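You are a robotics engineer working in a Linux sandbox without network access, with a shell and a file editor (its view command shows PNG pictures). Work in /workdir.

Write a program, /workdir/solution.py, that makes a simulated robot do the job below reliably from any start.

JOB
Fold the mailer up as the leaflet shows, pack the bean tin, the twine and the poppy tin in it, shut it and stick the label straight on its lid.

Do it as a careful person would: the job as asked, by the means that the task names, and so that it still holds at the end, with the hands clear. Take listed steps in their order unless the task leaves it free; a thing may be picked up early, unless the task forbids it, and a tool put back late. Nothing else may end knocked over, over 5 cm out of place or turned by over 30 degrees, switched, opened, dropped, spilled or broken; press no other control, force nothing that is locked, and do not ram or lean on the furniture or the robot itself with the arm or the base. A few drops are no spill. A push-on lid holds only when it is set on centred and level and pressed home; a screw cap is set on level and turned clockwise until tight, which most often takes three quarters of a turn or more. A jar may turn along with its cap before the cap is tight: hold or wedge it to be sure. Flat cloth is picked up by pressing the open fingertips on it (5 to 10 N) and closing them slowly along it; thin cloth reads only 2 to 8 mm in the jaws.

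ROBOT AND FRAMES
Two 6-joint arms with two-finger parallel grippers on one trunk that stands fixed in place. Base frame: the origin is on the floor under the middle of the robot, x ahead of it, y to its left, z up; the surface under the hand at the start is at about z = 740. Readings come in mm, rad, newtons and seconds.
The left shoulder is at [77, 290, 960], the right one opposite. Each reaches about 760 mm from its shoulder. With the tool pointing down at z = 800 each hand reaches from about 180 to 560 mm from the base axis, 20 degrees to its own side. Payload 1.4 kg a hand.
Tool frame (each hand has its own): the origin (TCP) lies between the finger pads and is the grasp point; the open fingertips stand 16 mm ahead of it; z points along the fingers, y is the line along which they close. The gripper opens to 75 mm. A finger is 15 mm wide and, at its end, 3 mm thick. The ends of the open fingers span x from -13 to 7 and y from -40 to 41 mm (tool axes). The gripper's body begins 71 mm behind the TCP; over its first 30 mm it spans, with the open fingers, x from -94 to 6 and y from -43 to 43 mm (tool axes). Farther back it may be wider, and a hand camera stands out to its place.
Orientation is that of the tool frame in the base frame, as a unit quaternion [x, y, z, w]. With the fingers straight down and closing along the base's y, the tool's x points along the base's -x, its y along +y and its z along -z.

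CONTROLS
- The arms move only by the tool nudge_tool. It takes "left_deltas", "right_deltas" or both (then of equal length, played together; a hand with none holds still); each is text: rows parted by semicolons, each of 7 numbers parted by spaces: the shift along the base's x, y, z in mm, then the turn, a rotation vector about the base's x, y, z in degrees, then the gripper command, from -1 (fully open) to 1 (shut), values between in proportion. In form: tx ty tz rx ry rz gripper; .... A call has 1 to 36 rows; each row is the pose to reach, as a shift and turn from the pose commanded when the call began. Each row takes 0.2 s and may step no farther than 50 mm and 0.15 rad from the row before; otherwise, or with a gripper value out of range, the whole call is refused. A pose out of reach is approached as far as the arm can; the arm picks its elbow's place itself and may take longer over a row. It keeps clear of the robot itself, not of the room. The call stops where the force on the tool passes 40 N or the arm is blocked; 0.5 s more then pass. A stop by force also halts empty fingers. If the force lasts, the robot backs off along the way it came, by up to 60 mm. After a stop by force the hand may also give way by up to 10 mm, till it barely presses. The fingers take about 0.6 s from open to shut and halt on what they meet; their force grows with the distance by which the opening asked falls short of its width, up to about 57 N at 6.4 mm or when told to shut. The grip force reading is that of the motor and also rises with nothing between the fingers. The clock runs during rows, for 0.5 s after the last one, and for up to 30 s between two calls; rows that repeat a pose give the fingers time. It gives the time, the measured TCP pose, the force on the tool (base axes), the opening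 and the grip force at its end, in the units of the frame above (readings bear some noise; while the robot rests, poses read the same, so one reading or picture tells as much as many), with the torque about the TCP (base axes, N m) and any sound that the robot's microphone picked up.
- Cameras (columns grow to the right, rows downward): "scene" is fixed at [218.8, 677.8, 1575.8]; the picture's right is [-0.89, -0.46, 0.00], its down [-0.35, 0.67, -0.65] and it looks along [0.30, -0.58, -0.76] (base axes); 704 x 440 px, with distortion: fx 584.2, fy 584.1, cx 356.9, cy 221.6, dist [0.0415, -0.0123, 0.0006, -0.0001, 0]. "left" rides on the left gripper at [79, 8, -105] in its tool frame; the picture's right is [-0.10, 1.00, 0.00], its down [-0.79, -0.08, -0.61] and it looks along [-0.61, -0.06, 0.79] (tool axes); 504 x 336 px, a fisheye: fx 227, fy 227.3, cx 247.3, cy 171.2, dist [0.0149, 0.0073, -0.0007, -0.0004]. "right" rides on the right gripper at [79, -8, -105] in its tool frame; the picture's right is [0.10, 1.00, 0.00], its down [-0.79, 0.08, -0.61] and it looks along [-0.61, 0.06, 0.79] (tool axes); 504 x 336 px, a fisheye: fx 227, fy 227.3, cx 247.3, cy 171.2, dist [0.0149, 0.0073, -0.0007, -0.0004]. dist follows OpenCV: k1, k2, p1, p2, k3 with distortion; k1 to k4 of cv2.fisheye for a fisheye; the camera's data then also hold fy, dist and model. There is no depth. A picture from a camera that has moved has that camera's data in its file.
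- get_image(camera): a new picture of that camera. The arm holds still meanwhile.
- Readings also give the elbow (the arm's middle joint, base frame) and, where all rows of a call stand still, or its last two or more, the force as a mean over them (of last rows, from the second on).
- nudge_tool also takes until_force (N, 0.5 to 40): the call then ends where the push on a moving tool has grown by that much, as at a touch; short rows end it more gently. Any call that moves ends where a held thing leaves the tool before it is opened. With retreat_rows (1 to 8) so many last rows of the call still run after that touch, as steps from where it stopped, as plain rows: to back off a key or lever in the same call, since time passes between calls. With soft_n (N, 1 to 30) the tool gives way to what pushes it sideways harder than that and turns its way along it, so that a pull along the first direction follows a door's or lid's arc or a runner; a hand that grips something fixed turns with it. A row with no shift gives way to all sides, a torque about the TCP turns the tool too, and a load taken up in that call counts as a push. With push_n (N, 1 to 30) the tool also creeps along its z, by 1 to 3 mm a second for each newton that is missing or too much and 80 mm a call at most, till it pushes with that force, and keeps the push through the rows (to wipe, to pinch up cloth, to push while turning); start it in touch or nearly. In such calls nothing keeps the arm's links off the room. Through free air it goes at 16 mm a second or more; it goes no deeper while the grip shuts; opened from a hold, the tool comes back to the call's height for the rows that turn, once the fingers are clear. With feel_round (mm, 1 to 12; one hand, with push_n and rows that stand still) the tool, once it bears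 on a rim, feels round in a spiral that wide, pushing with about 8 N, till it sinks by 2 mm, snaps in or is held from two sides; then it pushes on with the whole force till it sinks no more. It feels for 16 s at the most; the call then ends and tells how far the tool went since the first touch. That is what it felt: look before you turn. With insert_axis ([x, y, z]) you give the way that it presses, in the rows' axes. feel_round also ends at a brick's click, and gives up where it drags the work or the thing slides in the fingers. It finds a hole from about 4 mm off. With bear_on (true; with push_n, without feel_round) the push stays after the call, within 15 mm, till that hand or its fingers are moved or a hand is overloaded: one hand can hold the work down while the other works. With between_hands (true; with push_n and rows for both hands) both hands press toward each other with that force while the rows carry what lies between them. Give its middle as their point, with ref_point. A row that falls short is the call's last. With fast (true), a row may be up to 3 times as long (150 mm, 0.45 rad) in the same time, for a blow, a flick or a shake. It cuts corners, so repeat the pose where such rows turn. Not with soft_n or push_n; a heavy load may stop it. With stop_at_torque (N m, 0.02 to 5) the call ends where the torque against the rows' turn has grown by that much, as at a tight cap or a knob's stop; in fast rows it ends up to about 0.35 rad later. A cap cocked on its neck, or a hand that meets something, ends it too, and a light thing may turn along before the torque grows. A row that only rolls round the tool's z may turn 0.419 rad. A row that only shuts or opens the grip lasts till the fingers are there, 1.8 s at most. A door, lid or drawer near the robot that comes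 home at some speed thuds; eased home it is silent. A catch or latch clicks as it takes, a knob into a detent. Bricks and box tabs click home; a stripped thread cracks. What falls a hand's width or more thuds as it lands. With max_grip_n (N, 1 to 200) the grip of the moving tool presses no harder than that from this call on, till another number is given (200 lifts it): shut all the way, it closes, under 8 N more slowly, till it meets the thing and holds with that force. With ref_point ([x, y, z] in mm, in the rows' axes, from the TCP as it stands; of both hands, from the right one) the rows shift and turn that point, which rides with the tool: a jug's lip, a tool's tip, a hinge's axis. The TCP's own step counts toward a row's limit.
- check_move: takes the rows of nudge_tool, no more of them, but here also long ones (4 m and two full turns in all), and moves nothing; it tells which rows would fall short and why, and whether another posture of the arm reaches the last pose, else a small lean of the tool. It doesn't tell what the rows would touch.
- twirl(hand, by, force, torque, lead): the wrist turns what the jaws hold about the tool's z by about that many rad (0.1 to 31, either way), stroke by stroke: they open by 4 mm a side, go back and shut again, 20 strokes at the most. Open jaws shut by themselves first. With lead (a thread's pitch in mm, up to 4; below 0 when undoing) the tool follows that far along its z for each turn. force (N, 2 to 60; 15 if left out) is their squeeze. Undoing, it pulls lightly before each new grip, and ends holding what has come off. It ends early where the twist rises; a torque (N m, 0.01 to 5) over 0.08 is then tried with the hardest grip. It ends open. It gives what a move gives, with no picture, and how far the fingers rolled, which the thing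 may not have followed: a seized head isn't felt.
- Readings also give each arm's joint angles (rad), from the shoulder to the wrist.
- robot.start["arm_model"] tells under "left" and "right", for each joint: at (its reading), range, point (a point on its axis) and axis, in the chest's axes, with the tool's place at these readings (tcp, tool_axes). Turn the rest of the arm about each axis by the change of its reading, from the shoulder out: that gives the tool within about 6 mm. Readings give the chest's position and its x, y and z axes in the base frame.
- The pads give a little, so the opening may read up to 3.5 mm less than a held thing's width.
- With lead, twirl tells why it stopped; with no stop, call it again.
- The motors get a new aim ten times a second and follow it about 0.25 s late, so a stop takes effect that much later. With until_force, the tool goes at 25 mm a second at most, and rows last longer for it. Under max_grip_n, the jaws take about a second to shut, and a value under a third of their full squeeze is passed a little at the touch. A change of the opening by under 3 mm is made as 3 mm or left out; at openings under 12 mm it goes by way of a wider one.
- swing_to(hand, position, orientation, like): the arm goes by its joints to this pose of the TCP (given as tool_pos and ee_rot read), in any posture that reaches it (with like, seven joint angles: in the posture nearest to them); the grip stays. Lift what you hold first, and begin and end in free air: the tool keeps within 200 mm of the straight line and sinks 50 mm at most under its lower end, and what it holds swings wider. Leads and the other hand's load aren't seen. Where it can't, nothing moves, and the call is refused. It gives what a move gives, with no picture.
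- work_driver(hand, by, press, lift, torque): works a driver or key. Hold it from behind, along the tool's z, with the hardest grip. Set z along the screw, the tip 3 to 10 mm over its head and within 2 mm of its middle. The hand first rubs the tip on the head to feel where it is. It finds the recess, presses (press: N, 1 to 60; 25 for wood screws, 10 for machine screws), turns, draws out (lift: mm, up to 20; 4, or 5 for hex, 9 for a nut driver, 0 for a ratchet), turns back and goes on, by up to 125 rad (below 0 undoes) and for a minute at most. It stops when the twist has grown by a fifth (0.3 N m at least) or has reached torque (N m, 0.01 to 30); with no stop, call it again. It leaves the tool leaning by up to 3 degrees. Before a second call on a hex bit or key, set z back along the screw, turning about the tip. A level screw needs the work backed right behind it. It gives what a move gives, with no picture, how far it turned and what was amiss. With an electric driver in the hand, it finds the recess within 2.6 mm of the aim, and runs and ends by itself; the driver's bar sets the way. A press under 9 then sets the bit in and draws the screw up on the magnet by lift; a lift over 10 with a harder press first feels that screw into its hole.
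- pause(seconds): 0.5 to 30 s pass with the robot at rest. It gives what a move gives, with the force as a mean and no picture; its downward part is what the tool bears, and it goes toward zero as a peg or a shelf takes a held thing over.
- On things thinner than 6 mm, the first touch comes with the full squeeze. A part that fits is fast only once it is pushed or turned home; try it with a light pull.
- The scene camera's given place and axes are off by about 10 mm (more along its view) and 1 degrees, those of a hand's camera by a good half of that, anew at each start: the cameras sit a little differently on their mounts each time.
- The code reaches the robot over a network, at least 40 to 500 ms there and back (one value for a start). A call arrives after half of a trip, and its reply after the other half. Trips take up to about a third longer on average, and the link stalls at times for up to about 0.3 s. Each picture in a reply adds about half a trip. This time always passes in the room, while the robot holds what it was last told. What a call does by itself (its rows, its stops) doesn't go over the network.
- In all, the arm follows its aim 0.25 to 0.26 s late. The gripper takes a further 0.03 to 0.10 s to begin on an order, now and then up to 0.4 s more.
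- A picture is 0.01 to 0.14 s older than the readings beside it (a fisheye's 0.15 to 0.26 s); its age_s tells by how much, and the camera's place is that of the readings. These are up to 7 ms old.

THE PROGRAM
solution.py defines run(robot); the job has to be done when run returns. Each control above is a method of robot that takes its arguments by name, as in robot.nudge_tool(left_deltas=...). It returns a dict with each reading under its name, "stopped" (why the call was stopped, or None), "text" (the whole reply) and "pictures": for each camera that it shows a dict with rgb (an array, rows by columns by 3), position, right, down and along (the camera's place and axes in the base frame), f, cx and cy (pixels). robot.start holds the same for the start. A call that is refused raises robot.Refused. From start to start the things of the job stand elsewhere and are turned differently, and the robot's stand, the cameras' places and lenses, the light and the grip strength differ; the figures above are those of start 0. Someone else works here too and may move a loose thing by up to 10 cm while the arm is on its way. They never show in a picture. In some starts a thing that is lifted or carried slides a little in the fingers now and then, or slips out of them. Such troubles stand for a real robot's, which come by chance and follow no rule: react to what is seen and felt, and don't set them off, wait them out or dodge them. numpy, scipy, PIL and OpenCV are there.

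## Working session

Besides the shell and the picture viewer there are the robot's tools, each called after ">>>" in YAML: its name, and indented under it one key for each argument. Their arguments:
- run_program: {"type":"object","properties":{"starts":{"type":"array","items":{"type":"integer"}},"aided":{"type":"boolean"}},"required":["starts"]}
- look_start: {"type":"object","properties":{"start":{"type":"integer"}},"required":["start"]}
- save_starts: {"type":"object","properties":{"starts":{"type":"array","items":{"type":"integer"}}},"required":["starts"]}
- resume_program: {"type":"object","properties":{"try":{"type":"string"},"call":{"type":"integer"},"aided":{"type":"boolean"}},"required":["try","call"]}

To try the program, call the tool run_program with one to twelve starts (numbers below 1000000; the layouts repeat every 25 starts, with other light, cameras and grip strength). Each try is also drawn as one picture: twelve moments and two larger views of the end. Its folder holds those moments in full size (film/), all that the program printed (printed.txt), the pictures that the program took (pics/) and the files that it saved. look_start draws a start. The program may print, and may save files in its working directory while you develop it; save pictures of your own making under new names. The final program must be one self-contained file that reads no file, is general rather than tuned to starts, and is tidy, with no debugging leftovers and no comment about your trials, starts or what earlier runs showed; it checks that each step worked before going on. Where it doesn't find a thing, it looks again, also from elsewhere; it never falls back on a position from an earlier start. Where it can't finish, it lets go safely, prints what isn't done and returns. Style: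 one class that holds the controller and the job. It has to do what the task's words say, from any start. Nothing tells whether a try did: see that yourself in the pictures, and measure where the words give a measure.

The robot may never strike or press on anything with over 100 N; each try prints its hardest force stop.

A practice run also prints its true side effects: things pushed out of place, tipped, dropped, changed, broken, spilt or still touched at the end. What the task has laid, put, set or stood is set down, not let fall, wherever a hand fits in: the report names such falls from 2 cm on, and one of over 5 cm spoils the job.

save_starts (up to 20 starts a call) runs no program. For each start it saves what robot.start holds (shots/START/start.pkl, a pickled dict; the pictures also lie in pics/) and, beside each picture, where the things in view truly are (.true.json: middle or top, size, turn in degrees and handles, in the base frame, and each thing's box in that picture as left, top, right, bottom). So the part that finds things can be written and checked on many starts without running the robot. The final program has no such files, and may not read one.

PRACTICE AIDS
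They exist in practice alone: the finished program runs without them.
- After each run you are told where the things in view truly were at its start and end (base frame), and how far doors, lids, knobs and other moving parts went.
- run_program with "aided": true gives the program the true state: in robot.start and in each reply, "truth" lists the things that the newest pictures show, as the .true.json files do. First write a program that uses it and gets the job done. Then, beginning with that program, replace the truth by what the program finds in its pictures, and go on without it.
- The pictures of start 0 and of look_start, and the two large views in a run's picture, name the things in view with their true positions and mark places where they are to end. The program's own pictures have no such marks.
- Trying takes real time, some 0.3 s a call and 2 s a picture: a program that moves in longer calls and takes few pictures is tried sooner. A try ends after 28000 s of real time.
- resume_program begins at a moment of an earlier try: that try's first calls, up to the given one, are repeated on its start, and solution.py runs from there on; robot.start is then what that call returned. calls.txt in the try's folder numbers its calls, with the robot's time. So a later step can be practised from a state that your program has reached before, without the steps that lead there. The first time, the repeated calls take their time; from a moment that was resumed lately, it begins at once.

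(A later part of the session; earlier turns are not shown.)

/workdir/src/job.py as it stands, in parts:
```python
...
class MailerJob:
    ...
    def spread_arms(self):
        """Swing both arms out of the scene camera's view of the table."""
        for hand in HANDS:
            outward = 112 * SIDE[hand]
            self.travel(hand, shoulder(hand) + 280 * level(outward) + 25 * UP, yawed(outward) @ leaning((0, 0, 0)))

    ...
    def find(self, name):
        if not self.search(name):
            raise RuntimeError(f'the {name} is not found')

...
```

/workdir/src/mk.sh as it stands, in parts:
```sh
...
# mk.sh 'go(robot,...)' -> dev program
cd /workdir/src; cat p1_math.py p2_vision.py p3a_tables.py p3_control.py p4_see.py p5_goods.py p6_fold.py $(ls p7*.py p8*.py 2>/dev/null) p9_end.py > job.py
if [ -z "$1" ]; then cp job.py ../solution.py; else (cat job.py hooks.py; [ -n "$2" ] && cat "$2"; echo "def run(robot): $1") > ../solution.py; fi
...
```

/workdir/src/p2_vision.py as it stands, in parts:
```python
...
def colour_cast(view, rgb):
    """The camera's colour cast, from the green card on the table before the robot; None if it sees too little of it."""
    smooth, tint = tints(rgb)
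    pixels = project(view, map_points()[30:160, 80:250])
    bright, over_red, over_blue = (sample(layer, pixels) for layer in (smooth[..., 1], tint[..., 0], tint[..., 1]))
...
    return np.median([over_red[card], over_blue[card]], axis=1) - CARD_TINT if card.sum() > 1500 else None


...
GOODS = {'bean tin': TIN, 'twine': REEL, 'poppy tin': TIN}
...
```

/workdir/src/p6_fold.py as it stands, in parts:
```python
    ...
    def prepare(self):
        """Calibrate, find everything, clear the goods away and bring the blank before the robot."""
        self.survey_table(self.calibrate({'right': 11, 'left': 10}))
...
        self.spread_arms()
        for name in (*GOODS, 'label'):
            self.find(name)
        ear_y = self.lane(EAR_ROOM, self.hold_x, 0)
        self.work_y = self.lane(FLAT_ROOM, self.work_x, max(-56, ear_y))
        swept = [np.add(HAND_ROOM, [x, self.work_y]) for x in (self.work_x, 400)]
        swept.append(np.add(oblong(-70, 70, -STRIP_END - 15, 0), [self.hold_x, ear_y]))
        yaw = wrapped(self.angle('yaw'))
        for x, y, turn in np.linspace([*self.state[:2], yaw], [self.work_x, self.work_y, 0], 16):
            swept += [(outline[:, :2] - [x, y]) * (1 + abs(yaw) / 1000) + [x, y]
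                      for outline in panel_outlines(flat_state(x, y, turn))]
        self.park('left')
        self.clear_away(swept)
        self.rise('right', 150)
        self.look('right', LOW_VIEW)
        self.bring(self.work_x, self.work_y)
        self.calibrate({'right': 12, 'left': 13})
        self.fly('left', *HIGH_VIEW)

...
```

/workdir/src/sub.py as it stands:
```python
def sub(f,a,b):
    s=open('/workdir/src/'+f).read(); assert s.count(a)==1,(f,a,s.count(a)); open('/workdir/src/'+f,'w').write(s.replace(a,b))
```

```bash
cd /workdir/src && cat p3a_tables.py p3_control.py && grep -n "def colour_cast" -A28 p2_vision.py
```

```text
# ---------------------------------------------------------------- paths of the fingertips

# What the right hand passes low over, beside the blank.
HAND_ROOM = [(-140, 0), (-140, -185), (-65, -185), (-65, -292), (65, -292), (65, -200), (420, -175), (420, 0)]
# What the left hand sweeps below the top of the label feeder, in each part of the work.
FLAT_ROOM = [(-140, 0), (-140, 285), (70, 285), (70, 220), (330, 220), (330, 0)]
EAR_ROOM, ROLL_ROOM, WING_ROOM = oblong(-130, 220, 0, 315), oblong(-130, 90, 0, 360), oblong(-10, 90, 0, 260)
# Gripping a flat panel between its edge and its face: (the hand's tilt, where the load bears, the jaws' travel).
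PRISE_STEPS = (-3.3, 0, 0), (-2.6, 10, 5), (-2.1, 15, 10), (-1.6, 20, 14), (-1, 20, 18), (-0.3, 20, 22)
# Back wall: (angle, distance behind the card, lean), then (angle, radius, distance, lean, push, drag to the crease).
BACK_SWEEP = ((20, 27, (30, 65, 0)), (40, 25, (25, 68, 10)), (60, 20, (15, 68, 15)), (80, 16, (10, 62, 10)),
              (100, 13, (8, 50, 0)), (120, 7, (0, 35, 0)))
BACK_PRESS = ((130, 170, 7, (-5, 25, 0), 1, 1), (135, 120, 6, (-6, 22, 0), 1.4, 1.4),
              (136, 80, 6, (-6, 22, 0), 2.2, 2.2),
              (138, 58, 5, (-6, 22, 0), 3, 2), (152, 58, 4, (-3, 18, 0), 5), (165, 58, 3, (0, 12, 0), 7),
              (172, 58, 2, (0, 12, 0), 11))
BACK_RELEASE = ((165, 58, 3, (0, 12, 0), 2), (138, 70, 8, (-6, 22, 0), 0), (120, 130, 10, (-8, 35, 0), 0),
                (100, 200, 16, (5, 50, 0), 0), (80, 230, 25, (10, 55, 0), 0))
# Ears: (angle, distance behind the card, lean).
EAR_SWEEP = {'front': ((0, 6, (20, 15, -90)), (30, 9, (20, 30, -90)), (60, 11, (12, 40, -85)), (90, 10, (8, 42, -80)),
                       (120, 9, (6, 42, -80)), (145, 8, (5, 38, -80)), (160, 8, (5, 30, -80))),
             'back': ((0, 10, (0, 45, 10)), (30, 8, (0, 47, 25)), (60, 7, (10, 45, 35)), (90, 6, (20, 45, 40)),
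                      (120, 4, (25, 48, 40)), (145, 5, (30, 45, 40)), (167, 5, (35, 42, 40)))}
# Side walls: (outer, top and inner crease, radius on the inner wall, lean, gap, push, drag).
ROLL_X = -12
ROLL_PATH = ((65, 5, 28, 15, 55, 30, 0.5, 0), (88, 8, 30, 15, 55, 60, 1, 0), (90, 20, 32, 15, 55, 70, 4),
             (90, 40, 34, 15, 55, 70, 5), (90, 60, 36, 17, 55, 70, 5), (90, 78, 40, 23, 48, 65, 4),
             (90, 84, 55, 31, 32, 48, 3), (90, 88, 70, 39, 14, 33, 2), (90, 88, 82, 45, 5, 26, 1))
RIDGE_LEAN = 15, 20, -50
# A strip that is bent already: (outer crease, radius on the outer wall, lean, gap, push).
STRADDLE_PATH = ((60, 55, 52, 75, 1), (75, 52, 45, 75, 1.5), (90, 48, 35, 75, 2), (90, 42, 20, 60, 2),
                 (90, 36, 10, 45, 1.5),
                 (90, 32, 5, 26, 1))
ROLLED = {'outer': 89.7, 'top': 82, 'inner': 98, 'front_ear': 89.6, 'back_ear': 89.6}

# Clearing the goods away: the hand's pitches to try, and where they are best set down.
CLEARING_PITCHES, ASIDE = (16, 23, 30), np.array([560, -380, TABLE])
# Goods: the hand's pitch and heading, the gap that frees the thing, and the way down into the mailer (place, tilt).
# The twine shoves the bean tin against the back wall, which leaves room for the tuck flap.
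PACKING = {'bean tin': (16, -90, 55, ((12, 32, 57, 20), (23, 32, 26, 20), (27, 32, 14, 20))),
           'twine': (15, 0, 64, ((-18, 28, 55, 0), (-31, 28, 30, 0), (-30, 28, 9, 0), (-18, 28, 10, 5), (-6, 28, 10, 7),
                                 (-6, 28, 10, 7), (-13, 28, 4, 2))),
           'poppy tin': (20, 0, 57, ((-13, -42, 55, 0), (-10, -42, 15, 0), (-9, -42, 3, 0)))}
# Wings: (angle, radius, gap, push, distance behind the card).
WING_SWEEP = ((0, 50, 75, 1.5, 6), (25, 50, 75, 1.5, 6), (50, 50, 75, 1.5, 5), (75, 50, 75, 1.5, 3),
              (100, 48, 75, 1.5, 3), (120, 46, 70, 1.5, 3), (140, 44, 50, 1, 2))
# Lid between the fingers: (lid, tuck flap, radius on the flap, gap, tool pitch, push on the flap, push on the lid).
LID_SWING = ((36, 112, 43, 44, 20, 2, 1.6), (45, 113, 42, 44, 25, 2.2, 2), (53, 114, 42, 44, 29, 2.3, 2.2),
             (60, 114, 41, 44, 33, 2.3, 2.2), (66, 112, 39, 44, 36, 2.2, 2.2))
LID_DRAG = 14       # how far an upright lid draws the mailer along
LID_JAM = 28        # how far the fingers lag when the lid has jammed
# Lid under the back finger: (lid, radius, gap, tool pitch, push).
LID_PRESS = ((73, 80, 44, 22, 4), (77, 80, 60, 12, 4.5), (82, 81, 75, 6, 4.5), (88, 83, 75, 3, 4.5),
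             (90, 85, 75, 3, 7), (90, 85, 75, 3, 12))
# Label: the corner's way ahead, toward the label's middle and up. A shallower pull would drag the feeder along.
PEEL = ((3, 1, 10), (3, 4, 20), (6, 9, 32), (12, 15, 45), (20, 22, 60), (22, 30, 80), (22, 40, 110))
CORNER = np.array([14 - LABEL_LENGTH / 2, LABEL_WIDTH / 2 - 11, 0])
LID_HEIGHT = 75


def label_arc(angle, corner):
    """The held corner of a label that slopes at this angle, with its far edge in place on the lid."""
    return np.array([46 - 77 * np.cos(np.radians(angle)), CORNER[1] * corner,
                     LID_HEIGHT + 2 + 77 * np.sin(np.radians(angle))])


# ---------------------------------------------------------------- the controller and the job

def step(at=None, lean=None, **more):
    """A waypoint in the mailer's frame, with y outward on the moving hand's side; see MailerJob.waypoint."""
    return dict(at=at, lean=lean, **more)


def wait(rows):
    return step(rows=rows)


def dwelling(rows, steps):
    """These steps with a wait after each, in which the soft arm catches up."""
    return [part for one in steps for part in (one, wait(rows))]


# Stances (fingertips, lean) from which a hand's camera sees the mailer.
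LOW_VIEW = (-15, 175, 170), (8, 8, -75)
HIGH_VIEW = (-30, 205, 235), (8, 28, -75)
FRONT_VIEW = (-70, 150, 235), (15, 15, -40)
EAR_VIEW = (-30, 200, 170), (10, 20, 0)     # shows a back ear that sticks out against the table
LABEL_VIEW = (25, 65, 185), (0, 33, -90)
# Places (ahead, outward) from which a hand's camera overlooks its own side of the table.
OVERLOOKS = (300, 300), (480, 300), (390, 420)
UNKNOWNS = {'left': np.arange(42), 'right': np.arange(42, 84), 'scene': np.arange(84, 90)}


class MailerJob:
    """Drives both arms, follows the mailer and the goods by sight, and does the job stage by stage."""

    def __init__(self, robot):
        self.robot = robot
        self.reading = robot.start
        self.random = np.random.default_rng(1)
        self.casts = {}
        self.clicks = 0
        self.reviving = False
        self.sights = []
        self.guess = np.zeros(90)
        self.guess_size = np.r_[ERROR_SIZES, ERROR_SIZES, [15] * 3, [0.025] * 3]
        self.calibration = self.guess.copy()
        self.state = flat_state(0, 0, 0)
        self.locked = {}
        self.holder = self.carried = None
        self.table = self.work_x = self.work_y = self.hold_x = None
        self.things = {}
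        self.arms = {}
        for hand in HANDS:
            self.arms[hand] = Record(lag=FRICTION_LAG, bias=FRICTION_BIAS, trails=[], lean=(0, 0, 0), gap=FULL_GAP,
                                     astray=True, extra=np.zeros(3))
            self.take_over(hand)

    # ------------------------------------------------------------ readings

    def read_pose(self, hand):
        return (np.array(self.reading[hand + '_tool_pos'], float),
                Rotation.from_quat(self.reading[hand + '_ee_rot']).as_matrix())

    def read_joints(self, hand):
        """The joint angles, and for each the way it last moved (it trails its command)."""
        joints = inverse(hand, *self.read_pose(hand))[0]
        return joints, np.tanh((inverse(hand, *self.arms[hand].sent)[0] - joints) / 0.008)

    def errors(self, hand):
        return self.calibration[UNKNOWNS[hand]]

    def pose(self, hand):
        """Where the fingertips are, and the tool's axes."""
        return true_pose(hand, self.errors(hand), *self.read_joints(hand))

    def opening(self, hand):
        return self.reading[hand + '_opening']

    def take_over(self, hand):
        """Go on from where the arm stands."""
        arm = self.arms[hand]
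        arm.sent = self.read_pose(hand)
        arm.joints, arm.motion, arm.load = self.read_joints(hand)[0], np.zeros(6), np.zeros(6)
        arm.goal = self.pose(hand)

    def anchor(self, hand, turned=False):
        """Make the place where the fingertips have come to rest their goal."""
        arm = self.arms[hand]
        tip, turn = self.pose(hand)
        arm.goal = tip, turn if turned else arm.goal[1]
        arm.joints = self.solve(hand, *arm.goal, arm.motion)

    # ------------------------------------------------------------ moving

    def solve(self, hand, tip, turn, motion):
        """Joint readings at which the fingertips really have this pose."""
        turn = within_reach(hand, tip, turn)
        aim, aim_turn = tip - turn @ TIP, turn
        for _ in range(3):
            got, got_turn = true_pose(hand, self.errors(hand), inverse(hand, aim, aim_turn)[0], motion)
            aim, aim_turn = aim + (tip - turn @ TIP) - (got - got_turn @ TIP), turn @ got_turn.T @ aim_turn
        tip = aim + aim_turn @ TIP
        turn = within_reach(hand, tip, aim_turn)
        joints, margin = inverse(hand, tip - turn @ TIP, turn)
        if margin < -0.3:
            raise RuntimeError(f'the {hand} hand cannot reach {np.round(tip)}')
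        return joints

    def play(self, hand, plan, **options):
        """Run through (joints, gap, load), commanding ahead by the joints' friction and their give under load."""
        arm, rows = self.arms[hand], []
        for joints, gap, load in plan:
            arm.motion = np.clip(arm.motion + (joints - arm.joints) / 0.002, -1, 1)
            arm.joints, arm.gap, arm.load = joints, gap, load
            ahead = joints + arm.bias + arm.motion * arm.lag + tip_jacobian(hand, joints) @ load / STIFFNESS
            pose = clear_of_trunk(*forward(hand, np.clip(ahead, JOINT_LOW + 0.01, JOINT_HIGH - 0.01)))
            rows.append((*pose, 1 - 2 * gap / FULL_GAP))
        for _ in range(12):
            if not rows:
                return True
            rows = short_rows(arm.sent, rows)
            batch, rows = rows[:36], rows[36:]
            deltas = ';'.join(' '.join(f'{value:.2f}' for value in (
                *(place - arm.sent[0]), *np.degrees(rotvec(turn @ arm.sent[1].T)), grip))
                              for place, turn, grip in batch)
            self.reading = self.robot.nudge_tool(**{hand + '_deltas': deltas}, **options)
            stopped, text = self.reading['stopped'], self.reading['text']
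            self.clicks += text.count('click')
            poses, arm.sent = [arm.sent, *batch], batch[-1][:2]
            slipped = re.search(r'row (\d+).*left the tool', text)
            short = re.search(r'out of reach.*?row (\d+).*?short by ([\d.]+) mm', text)
            if stopped:
                arm.sent, arm.astray = self.read_pose(hand), True
                self.press_again(OTHER[hand])
                if not slipped:
                    break
                rows = batch[int(slipped[1]) - 1:] + rows
            elif short:
                row, arm.astray = int(short[1]), True
                arm.sent = short_of(*poses[row - 1:row + 1], float(short[2]))
                rows = batch[row:] + rows
        sent = arm.sent
        self.take_over(hand)
        arm.sent = sent
        return False

    def press_again(self, hand):
        """A stop of either hand makes both go slack."""
        arm = self.arms[hand]
        arm.sent, arm.astray = self.read_pose(hand), True
        if arm.load.any() and not self.reviving:
            self.reviving = True
            self.play(hand, [(arm.joints, arm.gap, arm.load * share) for share in (0.5, 1)])
            self.reviving = False

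    def glide(self, hand, *waypoints, **options):
        """Straight lines through waypoints in the room.

        Each may give: tip, turn, gap, load (force and torque to press with), pace (mm a row) and least rows.
        """
        arm, plan = self.arms[hand], []
        pose, gap, load, joints, motion = arm.goal, arm.gap, arm.load, arm.joints, arm.motion
        for point in waypoints:
            goal = np.array(point.get('tip', pose[0]), float), point.get('turn', pose[1])
            gap, new_load = point.get('gap', gap), np.r_[point.get('load', load), 0, 0, 0][:6]
            count = max(int(strides(pose, goal, point.get('pace', 10), 0.1)) + 1, point.get('rows', 1))
            for k, part in enumerate(between(pose, goal, count), 1):
                before, joints = joints, self.solve(hand, *part, motion)
                motion = np.clip(motion + (joints - before) / 0.002, -1, 1)
                plan.append((joints, gap, load + (new_load - load) * k / count))
            pose, load = goal, new_load
        arm.goal = pose
        return self.play(hand, plan, **options)

    def sweep(self, hand, joints, gap=None):
        """Through free air, evenly in all joints."""
        arm = self.arms[hand]
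        poses = [forward(hand, part) for part in np.linspace(arm.joints, joints, 11)]
        count = int(10 * max(strides(a, b, 40, 0.12) for a, b in zip(poses, poses[1:]))) + 1
        arm.goal = true_pose(hand, self.errors(hand), joints, np.zeros(6))
        return self.play(hand, [(part, arm.gap if gap is None else gap, np.zeros(6))
                                for part in [*np.linspace(arm.joints, joints, count + 1)[1:], joints]])

    def swing(self, hand, place, turn):
        """Let the robot itself plan the way; this also makes its commanded pose known."""
        like = np.insert(inverse(hand, place, turn)[0], 2, 0)
        self.reading = self.robot.swing_to(hand=hand, position=place.tolist(), like=like.tolist(),
                                           orientation=Rotation.from_matrix(turn).as_quat().tolist())
        self.take_over(hand)
        if not self.reading['stopped']:
            self.arms[hand].sent = place, turn
        self.arms[hand].astray = False

    def travel(self, hand, tip, turn, gap=None):
        if self.arms[hand].astray:
            place, axes = self.read_pose(hand)
            with suppress(self.robot.Refused):
                self.swing(hand, place + (25 if place[2] < 940 else -25) * UP, axes)
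        return self.sweep(hand, self.solve(hand, np.asarray(tip, float), turn, np.zeros(6)), gap)

    def slide(self, hand, end, turn, press):
        """Draw what the fingertips are on along the table, pushing harder for as long as they lag."""
        way, push = unit(end - self.arms[hand].goal[0]), 0.35 * press
        self.glide(hand, dict(load=-press * UP, rows=3))
        for _ in range(4):
            self.glide(hand, dict(load=push * way - press * UP), dict(tip=end, turn=turn, pace=12), {})
            lag = (end - self.pose(hand)[0]) @ way
            if lag < 6:
                break
            push += min(2, 0.07 * lag)
        self.anchor(hand)

    def park(self, hand):
        self.travel(hand, [270, 430 * SIDE[hand], 985], leaning((0, 0, 0)))

    def spread_arms(self):
        """Swing both arms out of the scene camera's view of the table."""
        for hand in HANDS:
            outward = 112 * SIDE[hand]
            self.travel(hand, shoulder(hand) + 280 * level(outward) + 25 * UP, yawed(outward) @ leaning((0, 0, 0)))

    # ------------------------------------------------------------ moving about the mailer

    def site(self, hand):
        """Origin and axes of the mailer's frame; for the right hand it is mirrored."""
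        return np.r_[self.state[:2], TABLE + CARD / 2], yawed(self.state[5]) * [1, SIDE[hand], 1]

    def waypoint(self, hand, at=None, lean=None, push=None, twist=NO_PUSH, finger=0, **more):
        """A step as a waypoint in the room.

        `at` is where the middle of the fingertips is to be, or with `finger`, the point
        that far along the closing line; `push` and `twist` are what the hand presses with.
        """
        arm, side = self.arms[hand], SIDE[hand]
        origin, axes = self.site(hand)
        if lean is not None:
            arm.lean = lean
        more['turn'] = axes @ leaning(arm.lean) * [1, side, 1]
        if at is not None:
            more['tip'] = origin + axes @ at - more['turn'][:, 1] * side * finger
        if push is not None:
            more['load'] = np.r_[axes @ push, side * axes @ twist]
        return more

    def move(self, hand, *steps, **options):
        return self.glide(hand, *(self.waypoint(hand, **one) for one in steps), **options)

    def fly(self, hand, at, lean, gap=None, finger=0):
        point = self.waypoint(hand, at, lean, finger=finger)
        return self.travel(hand, point['tip'], point['turn'], gap)

    def insist(self, hand, one):
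        """A step with the extra push (4 N at most) that the lag in the steps before has asked for."""
        arm = self.arms[hand]
        point = self.waypoint(hand, **one)
        point['load'] = point['load'] + np.r_[arm.extra, 0, 0, 0]
        self.glide(hand, point, {})
        slopes = tip_jacobian(hand, arm.joints)[:, :3]
        give = 1000 * slopes.T @ (slopes / STIFFNESS[:, None]) + 1.5 * np.eye(3)
        lag = arm.goal[0] - self.pose(hand)[0]
        extra = arm.extra + 0.7 * np.linalg.solve(give, unit(lag) * max(0, np.linalg.norm(lag) - 2))
        arm.extra = unit(extra) * min(4, np.linalg.norm(extra))

    def where(self, hand):
        """The fingertips in the mailer's frame."""
        origin, axes = self.site(hand)
        return axes.T @ (self.pose(hand)[0] - origin)

    def rise(self, hand, height):
        """Stop pressing and go up, drawing back as far as the arm's reach demands."""
        tip, turn = self.arms[hand].goal
        top, back = np.r_[tip[:2], max(tip[2], TABLE + height)], level(heading(shoulder(hand) - tip))
        top = max((top + back * k for k in range(0, 130, 10)),
                  key=lambda place: min(0, reach_margin(hand, place, turn)))
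        self.glide(hand, dict(load=NO_PUSH), dict(tip=top, pace=25))

    def bear_down(self, hand, force):
        """Press down and stay so; friction in the joints may trip the force stop, then press less."""
        for less in (0, 3, 6):
            if self.move(hand, step(push=(0, 0, less - force), rows=3)):
                return

    def hold_down(self, hand, at, lean, force, gap, height):
        self.fly(hand, (*at, height), lean, gap)
        self.move(hand, step((*at, 12), pace=20), step((*at, 3), pace=4))
        self.bear_down(hand, force)

    def until(self, what, done, act, tries=3):
        """Act till `done` holds."""
        for attempt in range(tries):
            if done():
                return
            act(attempt)
        if not done():
            raise RuntimeError(what)

49:def colour_cast(view, rgb):
50-    """The camera's colour cast, from the green card on the table before the robot; None if it sees too little of it."""
51-    smooth, tint = tints(rgb)
52-    pixels = project(view, map_points()[30:160, 80:250])
53-    bright, over_red, over_blue = (sample(layer, pixels) for layer in (smooth[..., 1], tint[..., 0], tint[..., 1]))
54-    card = (over_red > 0.28) & (over_blue > 0) & (bright > 60)
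55-    return np.median([over_red[card], over_blue[card]], axis=1) - CARD_TINT if card.sum() > 1500 else None
56-
57-
58-def colour_layers(rgb, cast):
59-    """Images that tell green card, wood and the rest apart."""
60-    smooth, tint = tints(rgb)
61-    over_red, over_blue = np.moveaxis(tint - cast, -1, 0).astype(np.float32)
62-    bright = smooth[..., 1]
63-    green = (over_red > 0.22) & (over_blue > 0.07) & (bright > 22)
64-    wood = (over_red < -0.05) & (over_red > -0.35) & (over_blue > 0.11) & (over_blue < 0.6) & (bright > 35)
65-    return dict(over_red=over_red, over_blue=over_blue, bright=bright, green=green, wood=wood,
66-                excess=bright * (1 - np.exp(-over_red)))
67-
68-
69-def usable_part(view):
70-    """The picture without its rim and without the gripper that carries the camera."""
71-    blind = np.pad(np.zeros(np.subtract(view.green.shape, 2), bool), 1, constant_values=True)
72-    if view.camera != 'scene':
73-        dark = np.uint8((view.bright < 105) & ~view.green & ~view.wood)
74-        dark = cv2.connectedComponents(cv2.morphologyEx(dark, cv2.MORPH_OPEN, np.ones((5, 5), np.uint8)))[1]
75-        own = np.unique(dark[-8, [20, dark.shape[1] // 2, -20]])
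76-        blind |= np.isin(dark, own[own > 0])
77-    return np.float32(cv2.dilate(np.uint8(blind), np.ones((9, 9), np.uint8)) == 0)
```

```bash
cd /workdir && cp -r src src_bak122 && cd src && cat > /tmp/fix1.py <<'EOF'
exec(open('/workdir/src/sub.py').read())
# colour cast
sub('p2_vision.py', """    card = (over_red > 0.28) & (over_blue > 0) & (bright > 60)
""", """    lit = bright > 60
    least = min(0.28, np.percentile(over_red[lit], 25) + 0.5) if lit.any() else 0.28
    card = (over_red > least) & (over_blue > 0) & lit
""")
# working place
sub('p6_fold.py', """        self.spread_arms()
        for name in (*GOODS, 'label'):
            self.find(name)
        self.work_x = min(392, self.table.near + 112) if self.table.near > 235 else min(375, self.table.far - 328)
        self.hold_x = np.clip(self.table.near + 64, 388, 396)
""", """        near, far = self.table.near, self.table.far
        self.work_x = min(392, near + 112) if near > 235 else np.clip(far - 328, 350, 375)
        self.hold_x = np.clip(near + 64, 388, 396)
        self.table.far = max(far, 678)
        self.spread_arms()
        for name in (*GOODS, 'label'):
            self.find(name)
""")
EOF
python3 /tmp/fix1.py; grep -n "table.far" p*.py; cat hooks.py | head -150
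```

```text
p5_goods.py:17:            if self.table.near - 30 < x < self.table.far + 70 * (y < -200) and sides[0] < y < sides[1]:
p5_goods.py:108:                   & (x > max(self.table.near + 45, 290)) & (x < self.table.far - 50))
p6_fold.py:6:        near, far = self.table.near, self.table.far
p6_fold.py:9:        self.table.far = max(far, 678)
p6_fold.py:49:                          for name in self.things] + [oblong(table.far + 12, 999, -620, 660)] * int(flat))


# ================================================================ DEV ONLY
import pickle, glob, os, time, threading, _thread, traceback
np.set_printoptions(precision=1, suppress=True, linewidth=200)
def dbg(*a):
    with open('dbg.txt', 'a') as f: print(*a, file=f)
def watchdog(sec):
    def stop():
        _thread.interrupt_main(); time.sleep(30); os._exit(1)
    t = threading.Timer(sec, stop); t.daemon = True; t.start()
TRUE = {'front wall': 'front', 'back wall': 'back', 'lid': 'lid', 'tuck flap': 'tuck'}
for _h in HANDS:
    TRUE.update({f'{_h} {a}': f'{_h} {b}' for a, b in (('front ear', 'front_ear'), ('back ear', 'back_ear'), ('lid wing', 'wing'), ('outer wall', 'outer'), ('wall top', 'top'), ('inner wall', 'inner'))})
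def short(k): return k.replace('left ', 'L').replace('right ', 'R').replace('front_ear', 'fe').replace('back_ear', 'be')
class Spy:
    def __init__(s, robot, n): s.robot = robot; s.n = n; s.Refused = robot.Refused; s.start = robot.start; s.job = None; s.pics = 0
    def __getattr__(s, k):
        f = getattr(s.robot, k)
        def g(**kw):
            s.n += 1; r = f(**kw); s.job.note(r); s.pics += k == 'get_image'
            ex = [l for l in r['text'].split('\n') if not l.startswith(('time', 'left_', 'right_', 'chest', 'left joints', 'right joints', 'stops so', 'picture', 'truth'))]
            if k != 'get_image' and (ex or r['stopped']): dbg('   >>', s.n, str(ex)[:260])
            return r
        return g
class Dev(MailerJob):
    verbose = True; holder = carried = None; locked = {}; reviving = False; detail = (); quiet = ('prise', 'slide', 'pick', 'clear_away', 'hover'); correct = False
    def __init__(s, robot):
        s.truth = {}; s.fresh = {}; s.said = {}; s.gauge = None; s.views = []; s.looks = []; s.note(robot.start)
        super().__init__(Spy(robot, 0)); s.robot.job = s
    def __getstate__(s): return {k: v for k, v in s.__dict__.items() if k not in ('robot', 'views', 'looks', 'reading')}
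    def keep(s, name=None):
        s.calls = s.robot.n; os.makedirs('st', exist_ok=True); pickle.dump(s.__getstate__(), open(f'st/{name or s.calls}.pkl', 'wb'))
    def mark(s, name): s.keep(name); dbg('MARK', name, 'call', s.robot.n, 'real %.0f' % (time.time() - T0))
    def note(s, r):
        T = {t['name']: t for t in r.get('truth', [])}; s.truth.update(T); s.fresh = {TRUE[k[7:]]: t['now'] for k, t in T.items() if k[7:] in TRUE}
        m = T.get('mailer')
        if m:
            B = yawed(m['yaw'] + 90)
            for w, kids in (('back', ('lid', 'left back ear', 'right back ear')), ('front', ('left front ear', 'right front ear'))):
                for k in kids:
                    t = T.get('mailer ' + k)
                    if t and w not in s.fresh and m['tilt'] < 3:
                        if k == 'lid': v = B.T @ (np.array(t['pivot']) - m['centre']) - [61.3, 0, 0]
                        else: v = B.T @ t['axis']; v = v * np.sign(v[2] + 1e-6) * [1 if w == 'back' else -1, 1, 1]
                        if v[2] > 0.1: s.fresh[w] = np.degrees(np.arctan2(v[2], v[0]))
            s.fresh.update(x=m['centre'][0], y=m['centre'][1], yaw=wrapped(m['yaw'] + 90), tilt=m['tilt'])
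            if s.gauge is not None:
                p = s.mine(m['centre']); s.fresh.update(x=p[0], y=p[1], yaw=s.fresh['yaw'] + s.gauge[2])
        t, m = T.get('label'), T.get('mailer lid')
        if m and getattr(s, 'labelling', 0): s.lid = m
        if t and hasattr(s, 'lid'):
            m = s.lid; yaw = heading(m['axis']) + 90; v = yawed(yaw).T @ (np.array(t['centre']) - m['centre'])
            s.fresh.update(lx=v[0], ly=v[1], lz=t['centre'][2], lyaw=wrapped(t['yaw'] + 90 - yaw), ltilt=t['tilt'])
            if 'label feeder' in T: s.fresh.update(fx=T['label feeder']['centre'][0], fy=T['label feeder']['centre'][1])
    def label_on_lid(s):
        f = super().label_on_lid(); dbg(s.robot.n, 'LABEL seen', f and (np.round(f.place[:2], 1), round(f.yaw, 1)), 'true', [round(s.fresh.get(k, 99), 1) for k in ('lx', 'ly', 'lyaw', 'lid')], s.state[[0, 1, 5]]); return f
    def stick_label(s):
        s.labelling = 1; super().stick_label()
    def mine(s, p): return yawed(s.gauge[2]) @ (np.array(p, float) - s.gauge[0]) + s.gauge[1] if s.gauge is not None else np.array(p, float)
    def changes(s):
        a = {k: round(v) for k, v in s.fresh.items() if abs(v - s.said.get(k, 0)) > 1.6}; s.said.update(a)
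        return ' '.join('%s=%d' % (short(k), v) for k, v in a.items())
    def play(s, hand, plan, **o):
        ok = super().play(hand, plan, **o); s.keep(); tag = [f.name for f in traceback.extract_stack() if f.name not in ('play', 'glide', 'move', 'sweep', 'travel', 'fly', '<lambda>', '<genexpr>', 'insist', 'play2')][-1]
        if s.verbose and tag not in ('calibrate_hand', 'spread_arms') + s.quiet:
            c = s.changes(); axes = s.site(hand)[1]; e = axes.T @ (s.pose(hand)[0] - s.arms[hand].goal[0])
            if c or tag in s.detail or not (tag in ('look', 'rise') or np.linalg.norm(e) < 7):
                dbg(s.robot.n, tag, hand[0], np.round(s.where(hand)), 'err', np.round(e), 'op %.0f' % s.opening(hand), *(['F', np.round(axes.T @ s.reading[hand + '_force'])] if np.abs(s.arms[hand].load[:3]).max() > 6 else []), *(['tilt %.1f gf %.0f' % (np.degrees(np.arcsin(s.pose(hand)[1][2, 1])), s.reading[hand + '_grip_force'])] if tag == 'prise' else []), c)
        if s.fresh.get('tilt', 0) > 50: raise RuntimeError('tipped')
        return ok
    def see(s, camera):
        v = super().see(camera); v.index = s.robot.pics - 1
        s.views.append(dict({k: getattr(v, k) for k in ('camera', 'lens', 'eye', 'axes', 'doubt', 'arms', 'given', 'index')}, cast=s.casts[camera], call=s.robot.n, fresh=dict(s.fresh), state=s.state.copy(),
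                            things={k: (s.mine(t['centre']), t['yaw'] + (s.gauge[2] if s.gauge else 0), t['tilt']) for k, t in s.truth.items() if k in (*GOODS, 'label')}))
        s.keep(); return v
    def learn(s, view):
        ok = super().learn(view)
        if not ok: dbg('  learn failed', s.robot.n, view.camera)
        return ok
    def calibrate(s, counts):
        v = super().calibrate(counts); m = s.truth.get('mailer')
        dbg('calibrated', {c: '%.1f' % np.mean([np.sum(s.misfit(k, s.calibration) ** 2) / 6 for k in s.sights if k.camera == c] or [0]) for c in UNKNOWNS}, s.state[[0, 1, 5]], m and (m['centre'], m['yaw'] + 90))
        for h in HANDS: dbg('   ', h, 'lag', s.arms[h].lag * 1e3, 'bias', s.arms[h].bias * 1e3, 'foot', s.errors(h)[30:33], 'cam', s.errors(h)[6:9])
        if m:
            a = np.array(s.truth['mailer left inner wall']['pivot']) - s.truth['mailer right inner wall']['pivot'] if all(f'mailer {h} inner wall' in s.truth for h in HANDS) else level(m['yaw'] + 180)
            yaw = heading(a) - 90; yaw = yaw if abs(wrapped(yaw - m['yaw'] - 90)) < 0.7 else m['yaw'] + 90
            s.gauge = np.r_[m['centre'][:2], 0], np.r_[s.state[:2], 0], wrapped(s.state[5] - yaw)
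        return v
    def survey_table(s, view): super().survey_table(view); dbg(s.table)
    def spot(s, view, name):
        f = super().spot(view, name); t = s.truth.get(name)
        dbg(s.robot.n, 'spot', name, view.camera, f and (f.place[:2], round(f.yaw), round(f.miss, 1)), 'err', f and t and ((f.place - s.mine(t['centre']))[:2], round(wrapped(f.yaw - t['yaw'] - (90 if name == 'label' else 0), 180)))); return f
    def estimate(s, views, unsure):
        fit = super().estimate(views, unsure); s.last = Record(found=fit.found, share=fit.share, spread=fit.spread)
        s.looks.append(dict(views=[v.index for v in views], unsure=unsure, locked=dict(s.locked), prior=s.state.copy(), fit=fit.state.copy(), fresh=dict(s.fresh))); return fit
    def look(s, hand, stance=HIGH_VIEW, unsure=None):
        try: super().look(hand, stance, unsure)
        except RuntimeError as e:
            dbg('LOOK FAILED', e)
            if not (s.correct and s.fresh): raise
        true = {}
        for v in s.views[-3:]: true.update(v['fresh'])
        bad = {k: s.angle(k) - v for k, v in true.items() if k in SLOT and abs(s.angle(k) - v) > (1.4 if k in ('x', 'y', 'yaw') else 2.5 if k in (unsure or ()) or k in ('front', 'back') else 6)}
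        dbg(s.robot.n, 'LOOK', hand[0], '%d %.2f' % (s.last.found, s.last.share), ' '.join('%s=%.0f' % (short(k), s.angle(k)) for k in unsure or ()), '| off:', ' '.join('%s%+.0f' % (short(k), v) for k, v in bad.items()), '|', s.changes())
        if s.correct and true.get('tilt', 0) < 4: s.expect({k: true[k] for k, v in bad.items() if abs(v) > 4})
        s.keep()
    def carry_out(s, name, stage):
        ok = super().carry_out(name, stage)
        if ok: s.mark(stage.__name__)
        if ok and s.truth and stage.__name__ in ('pack', 'shut'):
            T = s.truth; m = T['mailer']; B = yawed(m['yaw'] + 90); dbg('GOODS', *[np.round(B.T @ (np.array(T[k]['centre']) - np.r_[m['centre'][:2], 740])) for k in GOODS])
        s.save(); return ok
    def withdraw(s): dbg('SETBACK', traceback.format_exc().strip().split('\n')[-1], [f.name for f in traceback.extract_tb(__import__('sys').exc_info()[2])]); super().withdraw()
    def stages(s):
        L = super().stages(); names = [f.__name__ for _, f in L]
        return [a for a in L[names.index(s.first) if s.first else 0:names.index(s.final) + 1 if s.final else None]]
    def save(s): pickle.dump((s.views, s.looks), open('log.pkl', 'wb'))
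def begin(robot, state=None):
    global T0; T0 = time.time()
    if state is None: return Dev(robot)
    D = [pickle.load(open(glob.glob('/workdir/runs/%s*/st/%s.pkl' % tuple(one.split('/')))[0], 'rb')) for one in state.split('|')]
    d = Dev.__new__(Dev); d.__dict__.update(min(D, key=lambda k: sum(min(np.linalg.norm(k['arms'][h].sent[0] - robot.start[h + '_tool_pos']), np.linalg.norm(forward(h, k['arms'][h].joints)[0] - robot.start[h + '_tool_pos'])) for h in HANDS)))
    d.views = []; d.looks = []; d.robot = Spy(robot, d.calls); d.robot.job = d; d.reading = robot.start; return d
def go(robot, state=None, first=None, final=None, limit=2400, extra=None, until=None):
    if until: limit = until - time.time()
    if until and limit < 420: return
    watchdog(limit); d = begin(robot, state); d.first = first; d.final = final
    try: extra(d) if extra else d.work()
    except BaseException: dbg(traceback.format_exc()); print(traceback.format_exc()[-600:])
    dbg('END', d.robot.n, 'real %.0f' % (time.time() - T0)); d.save()
```

```bash
cd /workdir && ls runs | tail -30; ls runs/122*/ | head -30; cat /tmp/ex.py 2>/dev/null | head -60
```

```text
119_start5006
119_start5008
119_start5009
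119_start5010
119_start5012
119_start5014
119_start5017
119_start5019
119_start5024
120_start5024
121_start0
121_start1011
121_start1017
121_start1018
121_start1019
121_start1021
121_start5003
121_start5024
122_start6000
122_start6001
122_start6003
122_start6004
122_start6007
122_start6011
122_start6016
122_start6018
122_start6019
122_start6021
122_start6023
122_start6024
runs/122_start6000/:
calls.txt
film
film.png
pics
printed.txt
solution.py

runs/122_start6001/:
calls.txt
film
film.png
pics
printed.txt
solution.py

runs/122_start6003/:
calls.txt
film
film.png
pics
printed.txt
solution.py

runs/122_start6004/:
calls.txt
film
film.png
pics
printed.txt
def probe(d):
    d.detail=('fold_ear','draw_nearer'); d.quiet=('prise','clear_away')
    if abs(d.reading['left_tool_pos'][0]-308.1)<0.15 and abs(d.reading['left_tool_pos'][1]-122.4)<0.15:
        dbg('SPECIAL: left back ear skipped, two lifts skipped')
        fe=Dev.fold_ear; rs=Dev.raise_strip; n={'ear':0,'lift':0}
        def fold_ear2(s,hand,wall,attempt):
            if (hand,wall)==('left','back') and not n['ear']:
                n['ear']=1; s.expect({'left back_ear':88}); return
            fe(s,hand,wall,attempt)
        def raise_strip2(s,hand,hook):
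            if hand=='left' and n['lift']<2: n['lift']+=1; return
            rs(s,hand,hook)
        Dev.fold_ear=fold_ear2; Dev.raise_strip=raise_strip2
    d.work()
```

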